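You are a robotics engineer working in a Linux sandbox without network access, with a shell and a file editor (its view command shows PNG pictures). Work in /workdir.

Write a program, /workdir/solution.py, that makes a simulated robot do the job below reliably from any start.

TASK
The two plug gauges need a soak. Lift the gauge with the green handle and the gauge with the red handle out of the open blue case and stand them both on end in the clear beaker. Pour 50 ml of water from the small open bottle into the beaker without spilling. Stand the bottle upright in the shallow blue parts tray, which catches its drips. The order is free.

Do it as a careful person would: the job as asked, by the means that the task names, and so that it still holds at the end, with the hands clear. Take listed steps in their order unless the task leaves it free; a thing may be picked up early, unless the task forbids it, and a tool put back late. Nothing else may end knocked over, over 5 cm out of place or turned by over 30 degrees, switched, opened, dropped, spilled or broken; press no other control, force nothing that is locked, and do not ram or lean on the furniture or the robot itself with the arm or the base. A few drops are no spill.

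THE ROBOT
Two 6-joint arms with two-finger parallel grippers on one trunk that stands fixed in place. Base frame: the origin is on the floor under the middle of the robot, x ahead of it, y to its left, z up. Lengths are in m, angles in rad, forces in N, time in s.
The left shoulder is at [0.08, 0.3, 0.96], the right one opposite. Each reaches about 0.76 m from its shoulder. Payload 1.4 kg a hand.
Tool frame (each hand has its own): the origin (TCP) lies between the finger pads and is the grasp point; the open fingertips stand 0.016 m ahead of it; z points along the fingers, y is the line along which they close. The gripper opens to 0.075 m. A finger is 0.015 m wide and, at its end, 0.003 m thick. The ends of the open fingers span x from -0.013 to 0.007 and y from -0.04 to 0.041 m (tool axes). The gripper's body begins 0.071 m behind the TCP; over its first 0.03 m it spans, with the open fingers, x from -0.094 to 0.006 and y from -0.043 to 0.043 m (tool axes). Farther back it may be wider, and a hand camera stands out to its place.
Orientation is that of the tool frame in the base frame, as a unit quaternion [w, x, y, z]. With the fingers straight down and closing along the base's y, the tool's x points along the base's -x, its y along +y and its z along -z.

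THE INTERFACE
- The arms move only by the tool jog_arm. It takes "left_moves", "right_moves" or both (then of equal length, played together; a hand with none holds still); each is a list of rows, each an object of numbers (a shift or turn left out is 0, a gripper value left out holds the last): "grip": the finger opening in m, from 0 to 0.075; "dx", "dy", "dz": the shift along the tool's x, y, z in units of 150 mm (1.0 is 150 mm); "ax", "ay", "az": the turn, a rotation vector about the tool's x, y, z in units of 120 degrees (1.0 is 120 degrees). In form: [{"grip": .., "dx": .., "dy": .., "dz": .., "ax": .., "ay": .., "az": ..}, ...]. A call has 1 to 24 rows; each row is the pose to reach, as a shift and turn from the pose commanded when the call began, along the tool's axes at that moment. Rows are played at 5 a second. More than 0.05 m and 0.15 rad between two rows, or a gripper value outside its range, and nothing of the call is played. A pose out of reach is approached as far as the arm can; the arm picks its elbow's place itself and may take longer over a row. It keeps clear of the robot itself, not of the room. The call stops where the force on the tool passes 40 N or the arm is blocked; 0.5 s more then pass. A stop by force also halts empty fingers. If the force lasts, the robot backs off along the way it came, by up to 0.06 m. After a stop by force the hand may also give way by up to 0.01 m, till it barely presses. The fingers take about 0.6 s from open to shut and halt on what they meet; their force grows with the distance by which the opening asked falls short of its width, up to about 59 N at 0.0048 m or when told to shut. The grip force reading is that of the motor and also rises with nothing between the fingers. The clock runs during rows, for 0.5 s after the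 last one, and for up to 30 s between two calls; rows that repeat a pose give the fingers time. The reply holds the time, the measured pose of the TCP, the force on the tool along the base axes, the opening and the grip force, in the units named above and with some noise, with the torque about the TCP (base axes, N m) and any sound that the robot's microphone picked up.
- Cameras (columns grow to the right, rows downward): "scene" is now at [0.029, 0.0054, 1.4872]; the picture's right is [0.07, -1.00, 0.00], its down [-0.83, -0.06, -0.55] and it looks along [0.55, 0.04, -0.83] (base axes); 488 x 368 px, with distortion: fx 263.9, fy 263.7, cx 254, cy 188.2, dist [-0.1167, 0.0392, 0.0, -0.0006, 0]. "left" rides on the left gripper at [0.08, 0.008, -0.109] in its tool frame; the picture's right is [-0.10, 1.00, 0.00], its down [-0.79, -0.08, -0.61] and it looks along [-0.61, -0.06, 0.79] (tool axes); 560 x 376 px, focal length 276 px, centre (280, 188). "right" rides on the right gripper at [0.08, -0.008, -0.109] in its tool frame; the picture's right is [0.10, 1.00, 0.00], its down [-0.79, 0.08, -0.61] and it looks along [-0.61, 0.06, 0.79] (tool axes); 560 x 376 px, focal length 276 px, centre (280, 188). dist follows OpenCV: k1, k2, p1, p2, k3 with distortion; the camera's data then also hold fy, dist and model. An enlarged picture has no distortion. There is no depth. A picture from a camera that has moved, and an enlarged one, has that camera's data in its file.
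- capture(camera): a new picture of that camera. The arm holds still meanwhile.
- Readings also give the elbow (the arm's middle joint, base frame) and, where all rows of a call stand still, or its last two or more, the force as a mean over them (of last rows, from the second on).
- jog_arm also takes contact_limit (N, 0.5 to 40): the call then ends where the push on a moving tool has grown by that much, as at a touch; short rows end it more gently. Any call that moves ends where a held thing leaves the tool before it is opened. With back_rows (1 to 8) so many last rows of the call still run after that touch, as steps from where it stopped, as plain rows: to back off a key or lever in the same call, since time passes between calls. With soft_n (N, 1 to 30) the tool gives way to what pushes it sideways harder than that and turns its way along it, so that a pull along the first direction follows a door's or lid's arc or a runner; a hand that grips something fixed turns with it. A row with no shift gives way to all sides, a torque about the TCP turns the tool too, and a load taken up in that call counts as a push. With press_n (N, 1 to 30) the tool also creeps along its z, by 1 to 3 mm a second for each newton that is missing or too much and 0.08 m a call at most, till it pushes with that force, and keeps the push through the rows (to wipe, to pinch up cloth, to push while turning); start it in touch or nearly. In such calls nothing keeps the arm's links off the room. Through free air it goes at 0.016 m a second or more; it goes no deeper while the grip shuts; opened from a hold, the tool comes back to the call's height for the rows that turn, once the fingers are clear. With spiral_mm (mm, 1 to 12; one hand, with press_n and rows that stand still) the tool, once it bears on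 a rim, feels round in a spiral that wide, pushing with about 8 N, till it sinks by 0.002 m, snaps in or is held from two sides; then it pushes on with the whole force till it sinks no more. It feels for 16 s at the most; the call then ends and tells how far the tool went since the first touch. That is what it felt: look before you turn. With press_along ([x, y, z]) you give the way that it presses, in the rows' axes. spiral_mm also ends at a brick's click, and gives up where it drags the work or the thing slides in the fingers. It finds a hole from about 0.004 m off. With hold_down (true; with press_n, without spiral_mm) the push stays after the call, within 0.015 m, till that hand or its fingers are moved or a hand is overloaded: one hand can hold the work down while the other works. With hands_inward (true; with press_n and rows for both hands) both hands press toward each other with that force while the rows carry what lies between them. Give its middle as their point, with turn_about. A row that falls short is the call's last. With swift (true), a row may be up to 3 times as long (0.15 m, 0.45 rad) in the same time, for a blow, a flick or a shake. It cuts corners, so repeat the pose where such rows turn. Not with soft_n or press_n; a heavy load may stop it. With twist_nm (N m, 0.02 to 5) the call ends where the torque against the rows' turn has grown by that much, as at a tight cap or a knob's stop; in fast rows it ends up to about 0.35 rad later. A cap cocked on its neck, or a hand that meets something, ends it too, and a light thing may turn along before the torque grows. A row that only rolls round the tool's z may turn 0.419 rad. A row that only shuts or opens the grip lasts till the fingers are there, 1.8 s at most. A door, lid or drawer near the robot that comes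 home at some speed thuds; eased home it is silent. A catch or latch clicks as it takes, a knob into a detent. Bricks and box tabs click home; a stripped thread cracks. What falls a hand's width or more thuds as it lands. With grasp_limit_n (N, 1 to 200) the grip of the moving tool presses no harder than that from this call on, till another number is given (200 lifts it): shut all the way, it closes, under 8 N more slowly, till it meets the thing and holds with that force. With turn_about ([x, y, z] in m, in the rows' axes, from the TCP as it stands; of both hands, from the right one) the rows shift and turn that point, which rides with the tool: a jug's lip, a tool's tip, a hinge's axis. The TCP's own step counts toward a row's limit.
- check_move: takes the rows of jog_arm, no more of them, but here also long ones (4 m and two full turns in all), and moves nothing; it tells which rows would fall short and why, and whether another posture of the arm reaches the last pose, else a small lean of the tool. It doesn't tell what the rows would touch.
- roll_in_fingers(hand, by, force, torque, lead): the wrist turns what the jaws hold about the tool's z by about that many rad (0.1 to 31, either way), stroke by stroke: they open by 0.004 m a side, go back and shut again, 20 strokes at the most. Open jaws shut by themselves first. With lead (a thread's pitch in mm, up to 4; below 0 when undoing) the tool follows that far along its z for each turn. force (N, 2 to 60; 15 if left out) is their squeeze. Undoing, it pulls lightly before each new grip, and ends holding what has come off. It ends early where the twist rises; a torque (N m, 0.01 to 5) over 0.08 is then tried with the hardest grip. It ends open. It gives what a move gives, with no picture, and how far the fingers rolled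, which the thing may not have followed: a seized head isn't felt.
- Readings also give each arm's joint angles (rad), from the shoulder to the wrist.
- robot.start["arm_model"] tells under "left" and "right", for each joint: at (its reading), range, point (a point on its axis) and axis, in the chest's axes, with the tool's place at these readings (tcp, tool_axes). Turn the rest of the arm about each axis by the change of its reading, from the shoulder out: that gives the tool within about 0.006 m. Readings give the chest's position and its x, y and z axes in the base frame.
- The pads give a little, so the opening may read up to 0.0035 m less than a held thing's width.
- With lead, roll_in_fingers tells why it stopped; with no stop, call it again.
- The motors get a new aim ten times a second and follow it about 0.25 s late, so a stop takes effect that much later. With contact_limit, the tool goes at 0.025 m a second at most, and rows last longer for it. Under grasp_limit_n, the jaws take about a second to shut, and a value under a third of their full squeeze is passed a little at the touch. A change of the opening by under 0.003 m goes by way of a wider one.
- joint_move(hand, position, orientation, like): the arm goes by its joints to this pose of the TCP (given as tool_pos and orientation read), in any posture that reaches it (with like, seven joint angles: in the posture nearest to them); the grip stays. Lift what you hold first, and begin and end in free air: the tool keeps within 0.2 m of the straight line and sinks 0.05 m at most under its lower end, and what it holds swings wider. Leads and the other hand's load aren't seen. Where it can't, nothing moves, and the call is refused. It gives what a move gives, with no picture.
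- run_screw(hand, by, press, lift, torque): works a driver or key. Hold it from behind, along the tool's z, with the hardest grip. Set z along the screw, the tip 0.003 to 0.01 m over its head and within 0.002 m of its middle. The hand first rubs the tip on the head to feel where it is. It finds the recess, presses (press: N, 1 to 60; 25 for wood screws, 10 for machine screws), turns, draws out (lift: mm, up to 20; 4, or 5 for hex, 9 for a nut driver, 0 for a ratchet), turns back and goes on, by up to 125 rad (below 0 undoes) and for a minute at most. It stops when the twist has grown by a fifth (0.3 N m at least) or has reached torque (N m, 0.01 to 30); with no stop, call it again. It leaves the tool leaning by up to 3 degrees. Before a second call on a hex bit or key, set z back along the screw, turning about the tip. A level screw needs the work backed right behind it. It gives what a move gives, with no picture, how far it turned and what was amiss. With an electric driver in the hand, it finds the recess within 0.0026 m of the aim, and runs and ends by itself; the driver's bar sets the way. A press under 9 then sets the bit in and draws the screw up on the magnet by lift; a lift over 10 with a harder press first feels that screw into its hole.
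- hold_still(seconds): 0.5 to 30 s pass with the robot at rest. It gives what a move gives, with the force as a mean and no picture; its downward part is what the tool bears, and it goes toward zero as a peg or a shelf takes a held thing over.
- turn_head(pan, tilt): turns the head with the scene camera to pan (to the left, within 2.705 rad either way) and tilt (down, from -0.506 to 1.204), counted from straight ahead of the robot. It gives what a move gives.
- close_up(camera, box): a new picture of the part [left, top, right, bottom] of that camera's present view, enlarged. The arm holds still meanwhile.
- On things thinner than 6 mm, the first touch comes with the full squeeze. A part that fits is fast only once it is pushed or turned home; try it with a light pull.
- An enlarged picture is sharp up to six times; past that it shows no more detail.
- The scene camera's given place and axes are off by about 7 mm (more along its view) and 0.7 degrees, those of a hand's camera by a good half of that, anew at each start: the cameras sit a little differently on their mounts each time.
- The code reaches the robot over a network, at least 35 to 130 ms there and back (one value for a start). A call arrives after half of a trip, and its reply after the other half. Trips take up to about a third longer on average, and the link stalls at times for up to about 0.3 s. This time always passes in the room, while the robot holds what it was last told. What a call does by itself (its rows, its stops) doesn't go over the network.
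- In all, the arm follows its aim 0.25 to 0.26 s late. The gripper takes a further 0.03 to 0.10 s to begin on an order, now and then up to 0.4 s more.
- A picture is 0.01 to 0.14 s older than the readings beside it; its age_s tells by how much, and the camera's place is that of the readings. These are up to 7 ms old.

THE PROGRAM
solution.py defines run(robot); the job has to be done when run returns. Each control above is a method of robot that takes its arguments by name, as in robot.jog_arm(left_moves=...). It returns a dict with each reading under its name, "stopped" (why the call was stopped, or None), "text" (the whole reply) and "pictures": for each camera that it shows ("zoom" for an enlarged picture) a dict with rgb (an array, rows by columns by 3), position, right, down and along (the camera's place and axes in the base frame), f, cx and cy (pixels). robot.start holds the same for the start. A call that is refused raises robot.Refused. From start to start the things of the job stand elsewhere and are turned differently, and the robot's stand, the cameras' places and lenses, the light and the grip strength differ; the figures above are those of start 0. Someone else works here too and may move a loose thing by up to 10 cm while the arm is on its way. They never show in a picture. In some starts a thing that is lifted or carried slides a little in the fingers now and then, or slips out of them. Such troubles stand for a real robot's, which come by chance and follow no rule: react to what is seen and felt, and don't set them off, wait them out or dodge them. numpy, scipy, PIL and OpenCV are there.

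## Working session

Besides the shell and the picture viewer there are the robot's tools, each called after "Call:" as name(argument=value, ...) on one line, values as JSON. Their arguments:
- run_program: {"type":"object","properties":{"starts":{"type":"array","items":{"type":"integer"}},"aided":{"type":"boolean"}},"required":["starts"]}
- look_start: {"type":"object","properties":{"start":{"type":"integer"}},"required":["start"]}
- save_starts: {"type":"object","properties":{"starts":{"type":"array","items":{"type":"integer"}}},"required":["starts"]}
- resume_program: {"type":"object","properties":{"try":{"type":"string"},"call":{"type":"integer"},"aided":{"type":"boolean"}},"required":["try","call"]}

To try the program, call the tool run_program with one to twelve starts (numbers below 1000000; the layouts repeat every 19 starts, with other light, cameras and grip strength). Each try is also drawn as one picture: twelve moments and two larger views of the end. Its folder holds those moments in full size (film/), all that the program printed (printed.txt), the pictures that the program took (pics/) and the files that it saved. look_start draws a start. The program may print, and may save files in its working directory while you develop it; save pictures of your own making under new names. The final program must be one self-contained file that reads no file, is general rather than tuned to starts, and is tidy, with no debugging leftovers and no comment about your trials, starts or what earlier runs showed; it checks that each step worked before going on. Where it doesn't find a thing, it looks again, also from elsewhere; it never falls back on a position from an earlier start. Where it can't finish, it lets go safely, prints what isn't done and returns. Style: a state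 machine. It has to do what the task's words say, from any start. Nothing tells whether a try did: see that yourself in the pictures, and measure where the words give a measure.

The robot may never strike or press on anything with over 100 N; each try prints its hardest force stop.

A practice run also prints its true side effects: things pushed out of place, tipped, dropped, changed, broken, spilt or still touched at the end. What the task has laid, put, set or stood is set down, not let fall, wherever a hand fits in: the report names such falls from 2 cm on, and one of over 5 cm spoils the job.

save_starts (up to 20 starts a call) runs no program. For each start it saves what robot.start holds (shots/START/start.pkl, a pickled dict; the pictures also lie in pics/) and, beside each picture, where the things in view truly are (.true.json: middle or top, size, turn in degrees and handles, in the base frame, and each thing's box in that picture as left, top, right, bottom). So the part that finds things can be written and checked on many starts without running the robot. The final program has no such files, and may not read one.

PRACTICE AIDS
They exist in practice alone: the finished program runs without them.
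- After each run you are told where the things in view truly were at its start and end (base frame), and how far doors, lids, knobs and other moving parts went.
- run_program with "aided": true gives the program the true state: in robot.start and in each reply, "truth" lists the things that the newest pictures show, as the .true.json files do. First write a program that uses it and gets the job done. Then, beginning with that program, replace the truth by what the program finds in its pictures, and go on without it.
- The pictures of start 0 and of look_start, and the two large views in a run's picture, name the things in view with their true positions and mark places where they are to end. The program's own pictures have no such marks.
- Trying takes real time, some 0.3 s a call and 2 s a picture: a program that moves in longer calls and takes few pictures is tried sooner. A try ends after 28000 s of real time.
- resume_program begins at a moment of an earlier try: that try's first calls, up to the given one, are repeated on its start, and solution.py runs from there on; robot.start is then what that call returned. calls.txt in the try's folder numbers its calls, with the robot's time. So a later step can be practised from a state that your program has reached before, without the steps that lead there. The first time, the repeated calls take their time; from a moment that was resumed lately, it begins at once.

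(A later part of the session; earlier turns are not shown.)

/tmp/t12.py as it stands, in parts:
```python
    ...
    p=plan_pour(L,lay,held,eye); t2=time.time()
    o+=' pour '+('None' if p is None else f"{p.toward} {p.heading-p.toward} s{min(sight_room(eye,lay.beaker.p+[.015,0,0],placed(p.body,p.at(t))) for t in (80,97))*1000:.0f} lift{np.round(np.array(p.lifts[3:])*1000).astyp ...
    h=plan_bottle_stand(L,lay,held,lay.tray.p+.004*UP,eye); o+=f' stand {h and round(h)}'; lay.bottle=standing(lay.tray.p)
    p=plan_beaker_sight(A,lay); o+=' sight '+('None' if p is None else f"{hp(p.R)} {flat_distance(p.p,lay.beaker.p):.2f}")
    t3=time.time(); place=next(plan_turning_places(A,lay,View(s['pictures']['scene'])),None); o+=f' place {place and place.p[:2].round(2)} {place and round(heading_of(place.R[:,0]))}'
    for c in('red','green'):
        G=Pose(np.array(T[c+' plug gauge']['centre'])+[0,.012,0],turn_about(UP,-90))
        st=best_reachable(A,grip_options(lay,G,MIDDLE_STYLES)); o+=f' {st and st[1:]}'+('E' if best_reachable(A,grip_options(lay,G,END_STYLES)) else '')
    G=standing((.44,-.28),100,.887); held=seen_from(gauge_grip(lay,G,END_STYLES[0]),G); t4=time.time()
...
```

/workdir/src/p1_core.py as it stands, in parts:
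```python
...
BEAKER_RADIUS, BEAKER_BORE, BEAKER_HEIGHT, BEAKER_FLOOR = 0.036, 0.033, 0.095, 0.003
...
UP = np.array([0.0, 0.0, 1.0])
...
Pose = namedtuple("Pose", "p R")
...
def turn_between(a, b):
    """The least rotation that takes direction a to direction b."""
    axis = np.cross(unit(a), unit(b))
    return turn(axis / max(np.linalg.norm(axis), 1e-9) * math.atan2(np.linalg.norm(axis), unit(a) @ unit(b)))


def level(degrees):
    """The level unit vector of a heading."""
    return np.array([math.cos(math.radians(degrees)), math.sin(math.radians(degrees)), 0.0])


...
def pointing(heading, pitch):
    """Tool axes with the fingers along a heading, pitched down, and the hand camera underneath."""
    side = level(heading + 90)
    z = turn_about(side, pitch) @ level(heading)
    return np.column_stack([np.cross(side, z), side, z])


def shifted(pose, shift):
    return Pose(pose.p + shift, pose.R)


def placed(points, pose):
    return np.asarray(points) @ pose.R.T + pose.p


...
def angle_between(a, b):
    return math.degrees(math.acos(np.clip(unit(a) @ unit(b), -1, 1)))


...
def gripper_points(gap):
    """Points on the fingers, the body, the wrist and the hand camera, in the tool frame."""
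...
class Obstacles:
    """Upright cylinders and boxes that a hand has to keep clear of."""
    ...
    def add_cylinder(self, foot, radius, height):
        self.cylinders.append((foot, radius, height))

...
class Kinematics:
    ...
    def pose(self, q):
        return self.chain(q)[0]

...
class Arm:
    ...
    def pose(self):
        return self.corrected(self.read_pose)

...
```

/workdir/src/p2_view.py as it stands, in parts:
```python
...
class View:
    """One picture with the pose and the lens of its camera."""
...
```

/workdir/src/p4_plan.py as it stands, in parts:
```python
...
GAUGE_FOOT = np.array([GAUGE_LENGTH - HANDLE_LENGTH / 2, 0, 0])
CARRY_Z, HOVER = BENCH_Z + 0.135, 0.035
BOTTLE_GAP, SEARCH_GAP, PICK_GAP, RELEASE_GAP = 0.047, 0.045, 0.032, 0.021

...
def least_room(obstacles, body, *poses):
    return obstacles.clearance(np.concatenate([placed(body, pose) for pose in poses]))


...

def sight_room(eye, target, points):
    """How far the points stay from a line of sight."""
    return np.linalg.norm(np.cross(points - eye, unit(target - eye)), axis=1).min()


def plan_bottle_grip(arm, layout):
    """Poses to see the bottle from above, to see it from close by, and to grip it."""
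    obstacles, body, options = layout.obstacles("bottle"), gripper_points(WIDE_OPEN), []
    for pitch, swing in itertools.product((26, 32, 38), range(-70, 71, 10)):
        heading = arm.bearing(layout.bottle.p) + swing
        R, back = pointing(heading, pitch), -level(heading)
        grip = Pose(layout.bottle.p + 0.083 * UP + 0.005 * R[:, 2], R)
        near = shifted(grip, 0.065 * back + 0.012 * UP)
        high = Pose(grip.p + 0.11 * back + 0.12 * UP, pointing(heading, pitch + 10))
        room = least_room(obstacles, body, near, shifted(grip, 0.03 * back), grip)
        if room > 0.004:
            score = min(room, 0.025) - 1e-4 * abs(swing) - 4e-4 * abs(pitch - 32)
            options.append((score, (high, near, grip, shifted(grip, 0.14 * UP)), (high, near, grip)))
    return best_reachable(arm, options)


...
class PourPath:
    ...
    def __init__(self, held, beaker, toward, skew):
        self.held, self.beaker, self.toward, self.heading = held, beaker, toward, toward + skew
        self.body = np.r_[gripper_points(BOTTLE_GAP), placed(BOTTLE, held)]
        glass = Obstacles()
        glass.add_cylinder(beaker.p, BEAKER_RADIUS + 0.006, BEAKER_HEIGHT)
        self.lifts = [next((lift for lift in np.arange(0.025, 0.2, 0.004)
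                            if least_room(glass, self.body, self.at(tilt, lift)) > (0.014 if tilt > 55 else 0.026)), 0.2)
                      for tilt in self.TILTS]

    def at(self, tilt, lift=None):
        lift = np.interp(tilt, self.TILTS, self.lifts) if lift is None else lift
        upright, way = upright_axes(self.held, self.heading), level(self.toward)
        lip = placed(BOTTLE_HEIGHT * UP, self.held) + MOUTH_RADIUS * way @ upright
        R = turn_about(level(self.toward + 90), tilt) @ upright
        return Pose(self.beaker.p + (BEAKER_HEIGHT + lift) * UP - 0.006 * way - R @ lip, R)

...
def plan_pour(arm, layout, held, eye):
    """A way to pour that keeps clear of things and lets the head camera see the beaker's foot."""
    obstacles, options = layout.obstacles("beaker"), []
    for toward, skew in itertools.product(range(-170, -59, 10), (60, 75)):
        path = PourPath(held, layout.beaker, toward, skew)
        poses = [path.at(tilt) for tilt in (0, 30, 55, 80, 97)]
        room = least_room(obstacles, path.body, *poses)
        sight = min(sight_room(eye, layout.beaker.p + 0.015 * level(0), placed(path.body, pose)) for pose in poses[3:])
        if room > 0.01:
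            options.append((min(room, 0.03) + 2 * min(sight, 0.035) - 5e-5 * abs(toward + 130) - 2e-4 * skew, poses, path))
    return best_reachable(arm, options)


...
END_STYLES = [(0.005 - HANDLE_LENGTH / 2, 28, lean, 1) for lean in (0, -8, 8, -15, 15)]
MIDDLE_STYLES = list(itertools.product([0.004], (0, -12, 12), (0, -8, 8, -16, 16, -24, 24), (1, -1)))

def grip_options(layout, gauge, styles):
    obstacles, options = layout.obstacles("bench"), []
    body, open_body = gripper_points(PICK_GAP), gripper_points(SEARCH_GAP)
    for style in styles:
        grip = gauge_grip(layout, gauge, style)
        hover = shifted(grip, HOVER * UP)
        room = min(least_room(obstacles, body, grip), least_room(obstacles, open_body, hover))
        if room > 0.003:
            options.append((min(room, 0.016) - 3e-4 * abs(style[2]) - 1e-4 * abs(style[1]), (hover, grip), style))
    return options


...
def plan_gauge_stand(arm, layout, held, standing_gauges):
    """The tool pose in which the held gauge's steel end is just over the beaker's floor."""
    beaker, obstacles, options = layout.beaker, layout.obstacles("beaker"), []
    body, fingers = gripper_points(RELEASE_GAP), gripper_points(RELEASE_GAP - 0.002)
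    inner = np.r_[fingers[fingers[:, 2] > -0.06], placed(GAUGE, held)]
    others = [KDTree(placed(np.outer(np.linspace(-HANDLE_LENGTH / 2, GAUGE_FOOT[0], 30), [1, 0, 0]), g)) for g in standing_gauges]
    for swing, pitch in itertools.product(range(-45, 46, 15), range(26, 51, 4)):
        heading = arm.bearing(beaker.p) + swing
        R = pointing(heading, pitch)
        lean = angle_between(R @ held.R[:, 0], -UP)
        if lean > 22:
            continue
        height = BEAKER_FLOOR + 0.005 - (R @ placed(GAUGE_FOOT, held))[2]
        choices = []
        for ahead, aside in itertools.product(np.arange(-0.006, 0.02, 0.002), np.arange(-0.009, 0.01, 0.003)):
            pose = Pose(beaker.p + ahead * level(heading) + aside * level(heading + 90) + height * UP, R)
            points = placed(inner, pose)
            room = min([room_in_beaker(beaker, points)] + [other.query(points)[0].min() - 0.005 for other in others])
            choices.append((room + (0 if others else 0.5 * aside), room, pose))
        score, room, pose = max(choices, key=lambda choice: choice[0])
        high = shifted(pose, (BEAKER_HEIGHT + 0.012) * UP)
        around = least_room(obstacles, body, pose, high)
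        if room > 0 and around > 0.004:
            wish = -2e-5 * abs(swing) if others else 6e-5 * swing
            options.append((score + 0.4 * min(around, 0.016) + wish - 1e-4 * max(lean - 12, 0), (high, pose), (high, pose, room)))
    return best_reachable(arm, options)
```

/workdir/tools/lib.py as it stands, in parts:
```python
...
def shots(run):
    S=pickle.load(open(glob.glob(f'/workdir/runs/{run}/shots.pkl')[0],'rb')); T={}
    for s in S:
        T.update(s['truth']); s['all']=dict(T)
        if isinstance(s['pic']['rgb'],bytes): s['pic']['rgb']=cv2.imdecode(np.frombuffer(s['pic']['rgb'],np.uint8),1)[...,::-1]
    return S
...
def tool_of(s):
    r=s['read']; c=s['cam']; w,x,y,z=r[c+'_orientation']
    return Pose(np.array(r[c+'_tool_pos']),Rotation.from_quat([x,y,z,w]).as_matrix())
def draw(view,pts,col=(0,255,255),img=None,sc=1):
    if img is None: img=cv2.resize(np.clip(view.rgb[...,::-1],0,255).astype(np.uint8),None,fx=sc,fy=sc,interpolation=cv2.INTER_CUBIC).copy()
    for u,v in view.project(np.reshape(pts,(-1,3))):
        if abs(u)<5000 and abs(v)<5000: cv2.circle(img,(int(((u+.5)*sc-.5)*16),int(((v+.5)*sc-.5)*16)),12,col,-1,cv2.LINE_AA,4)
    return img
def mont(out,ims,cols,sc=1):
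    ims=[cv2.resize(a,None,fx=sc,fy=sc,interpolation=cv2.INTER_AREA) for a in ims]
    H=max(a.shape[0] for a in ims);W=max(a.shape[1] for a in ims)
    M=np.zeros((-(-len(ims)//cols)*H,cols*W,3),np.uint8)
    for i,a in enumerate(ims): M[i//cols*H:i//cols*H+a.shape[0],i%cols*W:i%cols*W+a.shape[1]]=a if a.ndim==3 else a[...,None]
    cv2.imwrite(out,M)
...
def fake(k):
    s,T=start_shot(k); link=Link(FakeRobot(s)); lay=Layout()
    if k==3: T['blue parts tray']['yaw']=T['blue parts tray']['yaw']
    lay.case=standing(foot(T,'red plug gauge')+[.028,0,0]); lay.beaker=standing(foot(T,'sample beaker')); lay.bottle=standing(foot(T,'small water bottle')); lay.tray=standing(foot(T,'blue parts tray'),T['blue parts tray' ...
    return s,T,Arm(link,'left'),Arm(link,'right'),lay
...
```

```bash
cd /workdir; python - <<'EOF'
import pickle
l=pickle.load(open('/workdir/runs/005_start0/log.pkl','rb')); print(type(l),len(l)); print(str(l[0])[:300])
d=pickle.load(open('/workdir/runs/005_start0/r85.pkl','rb')); print(d.keys())
EOF
grep -n "log" runs/005_start0/solution.py | head
```

```text
<class 'list'> 39
{'side': 'right', 'q0': array([ 0.003,  0.138,  2.065,  0.932,  1.566, -0.005]), 'q': array([ 7.000e-03, -4.210e-01,  2.084e+00,  1.140e+00,  1.569e+00,
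        2.000e-03]), 'dq': array([-0.00721277, -0.00837753, -0.00710592,  0.00395619,  0.00063348,
       -0.00123866]), 'aim': (array([ 0.26, -0.3
dict_keys(['stopped', 'text', '2.09 times; it has an f, cx and cy of its own', 'truth', 'pictures'])
9:def logr(R): return Rot.from_matrix(R).as_rotvec()
58:        d=R0.T@(np.array(p)-p0); w=logr(R0.T@R)
70:        print('   ',h,'err mm',np.round((p1-p)*1000,1),'deg',np.round(np.degrees(logr(R1@R.T)),1),'F',r[h+'_force'],'q',r[h+'_joint angles'],'gap',r[h+'_finger_gap'])
90:        p1=np.array(p1,float); w=logr(R.T@R1)
96:            row=dict(zip(('dx','dy','dz','ax','ay','az'),map(float,np.r_[R0.T@(p-p0)/0.15,logr(R0.T@R)/math.radians(120)])))
102:    print('   ',h,'err mm',np.round((p1-p)*1000,1),'deg',np.round(np.degrees(logr(R1@R.T)),1),'F',r[h+'_force'],'q',r[h+'_joint angles'],'gap',r[h+'_finger_gap'],r[h+'_grip_force'])
109:        if np.linalg.norm(p1-p)<tol and np.linalg.norm(logr(R1@R.T))<0.01: break
126:                row=dict(zip(('dx','dy','dz','ax','ay','az'),map(float,np.r_[R0.T@(p-p0)/0.15,logr(R0.T@R)/math.radians(120)])))
134:            dq=np.linalg.solve(J,np.r_[p-p1,logr(R@R1.T)])
143:            p1,R1=s.goal[0]+s.bias[:3],rotv(s.bias[3:])@g[1]; w=logr(R.T@R1)
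```

```bash
cd /workdir; cat > /tmp/t14.py <<'EOF'
exec(open('/workdir/tools/lib.py').read())
ims=[]
s,T,L,A,lay=fake(0)
log=[l for l in pickle.load(open('runs/005_start0/log.pkl','rb')) if l['side']=='left']
tilts=[]
R0=None
for i,l in enumerate(log):
    P=L.kinematics.pose(l['q']); tilts.append(angle_between(P.R@pointing(0,29).T@UP,UP))
print(np.round(tilts))
for tag,t in (('s60',60),('s85',85)):
    d=pickle.load(open(f'runs/005_start0/{tag}.pkl','rb')); v=View(d['pictures']['zoom'])
    P=L.kinematics.pose(log[int(np.argmin(abs(np.array(tilts)-t)))]['q'])
    ims.append(draw(v,placed(gripper_points(.047),P),sc=1.6))
S={s['tag']:s for s in shots('007_start3')}; v=View(S['scene2']['pic']); s=dict(S['scene2'],cam='right')
ims.append(draw(v,placed(gripper_points(.036),tool_of(s)),sc=5)[600:1190,1550:2150])
mont('view/a.png',ims,3,0.7)
EOF
python /tmp/t14.py
```

```text
[42.  0.  0.  0.  0.  0.  3.  2.  1.  2. 60. 60. 60. 60. 75. 75. 80. 83. 85. 86. 87. 88. 89. 90. 92. 17.  2.  1.]
```

View /workdir/view/a.png

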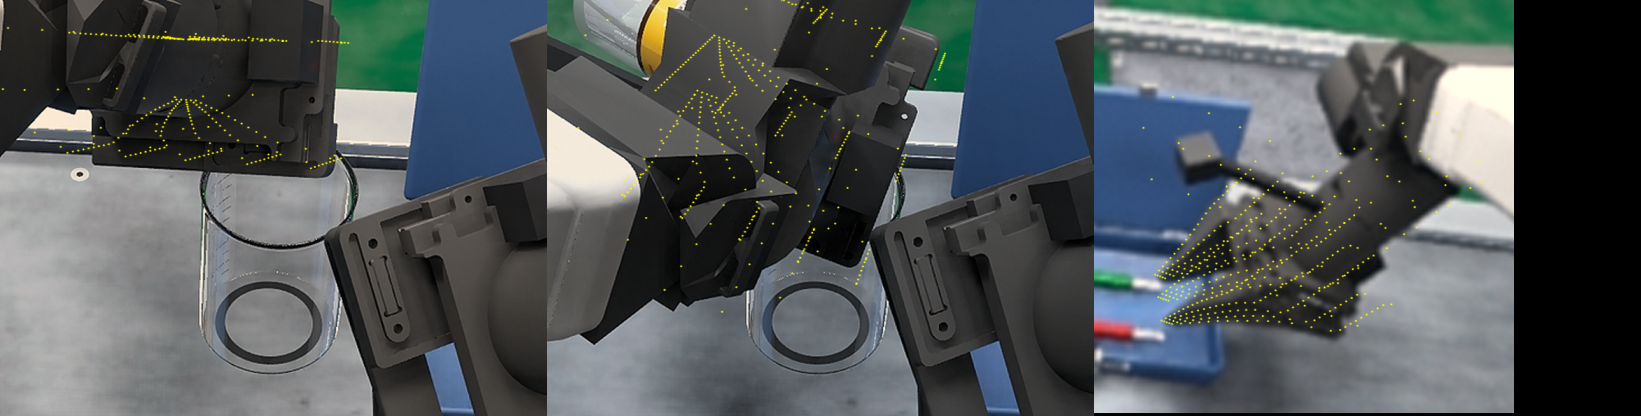

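```bash
cd /workdir; python - <<'EOF'
s=open('src/p4_plan.py').read()
a=s.index('def sight_room'); b=s.index('def plan_bottle_grip')
s=s[:a]+'''def sight_room(eye, target, points):
    """How far a body stays from a line of sight; negative if it is in the way."""
    across = (points - eye) @ turn_between(UP, target - eye)[:, :2]
    return -cv2.pointPolygonTest(cv2.convexHull(1000 * across.astype(np.float32)), (0, 0), True) / 1000


'''+s[b:]
s=s.replace('''        self.lifts = [next((lift for lift in np.arange(0.025, 0.2, 0.004)
                            if least_room(glass, self.body, self.at(tilt, lift)) > (0.014 if tilt > 55 else 0.026)), 0.2)
                      for tilt in self.TILTS]
''','''        self.lifts = []
        for tilt in self.TILTS:
            points = placed(self.body, self.at(tilt, 0)) - beaker.p
            over = np.hypot(*points[:, :2].T) < BEAKER_RADIUS + 0.014
            self.lifts.append(BEAKER_HEIGHT - points[over, 2].min() + (0.012 if tilt > 55 else 0.028))
''').replace('''        glass = Obstacles()
        glass.add_cylinder(beaker.p, BEAKER_RADIUS + 0.006, BEAKER_HEIGHT)
''','')
s=s.replace('range(-170, -59, 10), (60, 75))','range(-170, -59, 10), (45, 60, 75))')
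s=s.replace("layout.beaker.p + 0.015 * level(0)","layout.beaker.p + 0.025 * level(0)").replace("2 * min(sight, 0.035) - 5e-5 * abs(toward + 130) - 2e-4 * skew","2 * min(sight, 0.015) - 5e-5 * abs(toward + 130) - 2e-4 * abs(skew - 60)")
s=s.replace("0.047, 0.045, 0.032, 0.021","0.047, 0.045, 0.029, 0.021")
s=s.replace("itertools.product([0.004], (0, -12, 12)","itertools.product((0.005, 0.02), (0, -12, 12)")
s=s.replace('''        if room > 0.003:
            options.append((min(room, 0.016) - 3e-4 * abs(style[2]) - 1e-4 * abs(style[1])''','''        if room > 0.001:
            options.append((min(room, 0.012) - 3e-4 * abs(style[2]) - 1e-4 * abs(style[1])''')
s=s.replace('''        high = shifted(pose, (BEAKER_HEIGHT + 0.012) * UP)
        around = least_room(obstacles, body, pose, high)
        if room > 0 and around > 0.004:
            wish = -2e-5 * abs(swing) if others else 6e-5 * swing
            options.append((score + 0.4 * min(around, 0.016) + wish - 1e-4 * max(lean - 12, 0), (high, pose), (high, pose, room)))
''','''        around = least_room(obstacles, body, pose)
        if room > 0 and around > 0.004:
            score += 0.4 * min(around, 0.016) + (-2e-5 * abs(swing) if others else 6e-5 * swing) - 1e-4 * max(lean - 12, 0)
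            for flatter in (0, 12):
                R, foot = pointing(heading, pitch - flatter), placed(GAUGE_FOOT, held)
                high = Pose(beaker.p + (BEAKER_HEIGHT + 0.018) * UP - R @ foot, R)
                options.append((score - 1e-5 * flatter, (high, pose), (high, pose, room)))
''')
s=s.replace("range(-45, 46, 15), range(26, 51, 4))","range(-45, 46, 15), range(26, 48, 3))")
open('src/p4_plan.py','w').write(s)
EOF
sed -i 's/\[.015,0,0\]/[.025,0,0]/; s/{st and st\[1:\]}/{st}/; s/ place {place and place.p\[:2\].round(2)} {place and round(heading_of(place.R\[:,0\]))}//' /tmp/t12.py; python /tmp/t12.py | sed 's/lift//; s/ | .*//'
```

```text
 0 grip -14/32 r26 pour -110 45 s23 [84 49 39 37 48] stand -18 sight 32/50 0.09 (0.02, 0, 0, -1) (0.005, 0, 8, -1) ins 77/41 r3.8
 1 grip -62/32 r23 pour -90 45 s12 [84 49 39 37 48] stand -24 sight 43/50 0.09 (0.02, 0, 0, -1) (0.005, 0, 8, -1) ins 88/41 r3.8
 2 grip -6/32 r26 pour -100 45 s14 [84 49 39 37 48] stand -18 sight 37/50 0.09 (0.02, 0, 0, -1) (0.005, 0, 8, -1) ins 82/41 r3.8
 3 grip -1/32 r26 pour -170 75 s6 [82 49 40 45 57] stand -21 sight 45/50 0.09 (0.02, 0, 0, -1) (0.02, 0, 0, -1) ins 90/41 r3.8
 4 grip -47/32 r25 pour -90 75 s-15 [82 49 40 45 57] stand -32 sight 31/50 0.09 (0.02, 0, 8, -1) (0.005, 0, 16, 1) ins 61/35 r3.0
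 5 grip 12/32 r44 pour -150 60 s9 [84 50 41 42 54] stand -20 sight 46/50 0.09 (0.02, 0, 0, -1) (0.005, 0, 8, -1) ins 91/41 r3.8
 6 grip -9/32 r26 pour -100 45 s12 [84 49 39 37 48] stand -29 sight 36/50 0.09 (0.02, 0, 0, -1) (0.005, 0, 8, -1) ins 81/41 r3.8
 7 grip -3/32 r26 pour -110 45 s16 [84 49 39 37 48] stand -22 sight 36/50 0.09 (0.02, 0, 0, -1) (0.005, 0, 8, -1) ins 81/41 r3.8
 8 grip -13/32 r26 pour -170 75 s8 [82 49 40 45 57] stand -19 sight 44/50 0.09 (0.02, 0, 0, -1) (0.005, 0, 8, -1) ins 89/41 r3.8
 9 grip 11/32 r44 pour -170 75 s9 [82 49 40 45 57] stand -26 sight 47/50 0.09 (0.02, 0, 0, -1) (0.02, 0, 0, -1) ins 92/41 r3.8
10 grip 8/32 r44 pour -100 45 s30 [84 49 39 37 48] stand -18 sight 38/50 0.09 (0.02, 0, 8, -1) (0.005, 0, 16, -1) ins 53/38 r3.6
11 grip -0/32 r27 pour -110 45 s23 [84 49 39 37 48] stand -25 sight 32/50 0.09 (0.02, 0, 0, -1) (0.005, 0, 8, -1) ins 77/41 r3.8
12 grip 0/32 r26 pour -100 45 s14 [84 49 39 37 48] stand -20 sight 37/50 0.09 (0.02, 0, 0, -1) (0.005, 0, 8, -1) ins 82/41 r3.8
13 grip -3/32 r44 pour -90 60 s17 [84 50 41 42 54] stand -34 sight 37/45 0.11 (0.02, 0, 0, -1) (0.005, 0, 8, -1) ins 52/29 r0.4
14 grip -3/32 r26 pour -110 45 s19 [84 49 39 37 48] stand -28 sight 33/50 0.09 (0.02, 0, 0, -1) (0.005, 0, 0, 1) ins 78/41 r3.8
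15 grip -20/32 r28 pour -110 45 s22 [84 49 39 37 48] stand -24 sight 34/50 0.09 (0.02, 0, 0, -1) (0.005, 0, 0, 1) ins 79/41 r3.8
16 grip -2/32 r44 pour -100 60 s7 [84 50 41 42 54] stand -28 sight 31/50 0.09 (0.02, 0, 0, -1) (0.005, 0, 8, 1) ins 76/41 r3.8
17 grip 1/32 r44 pour -110 45 s24 [84 49 39 37 48] stand -31 sight 34/50 0.09 (0.02, 0, 0, -1) (0.005, 0, 8, -1) ins 79/38 r3.6
18 grip -25/32 r15 pour -110 45 s22 [84 49 39 37 48] stand -23 sight 37/50 0.09 (0.02, 0, 0, -1) (0.005, 0, 8, -1) ins 82/35 r3.0
```

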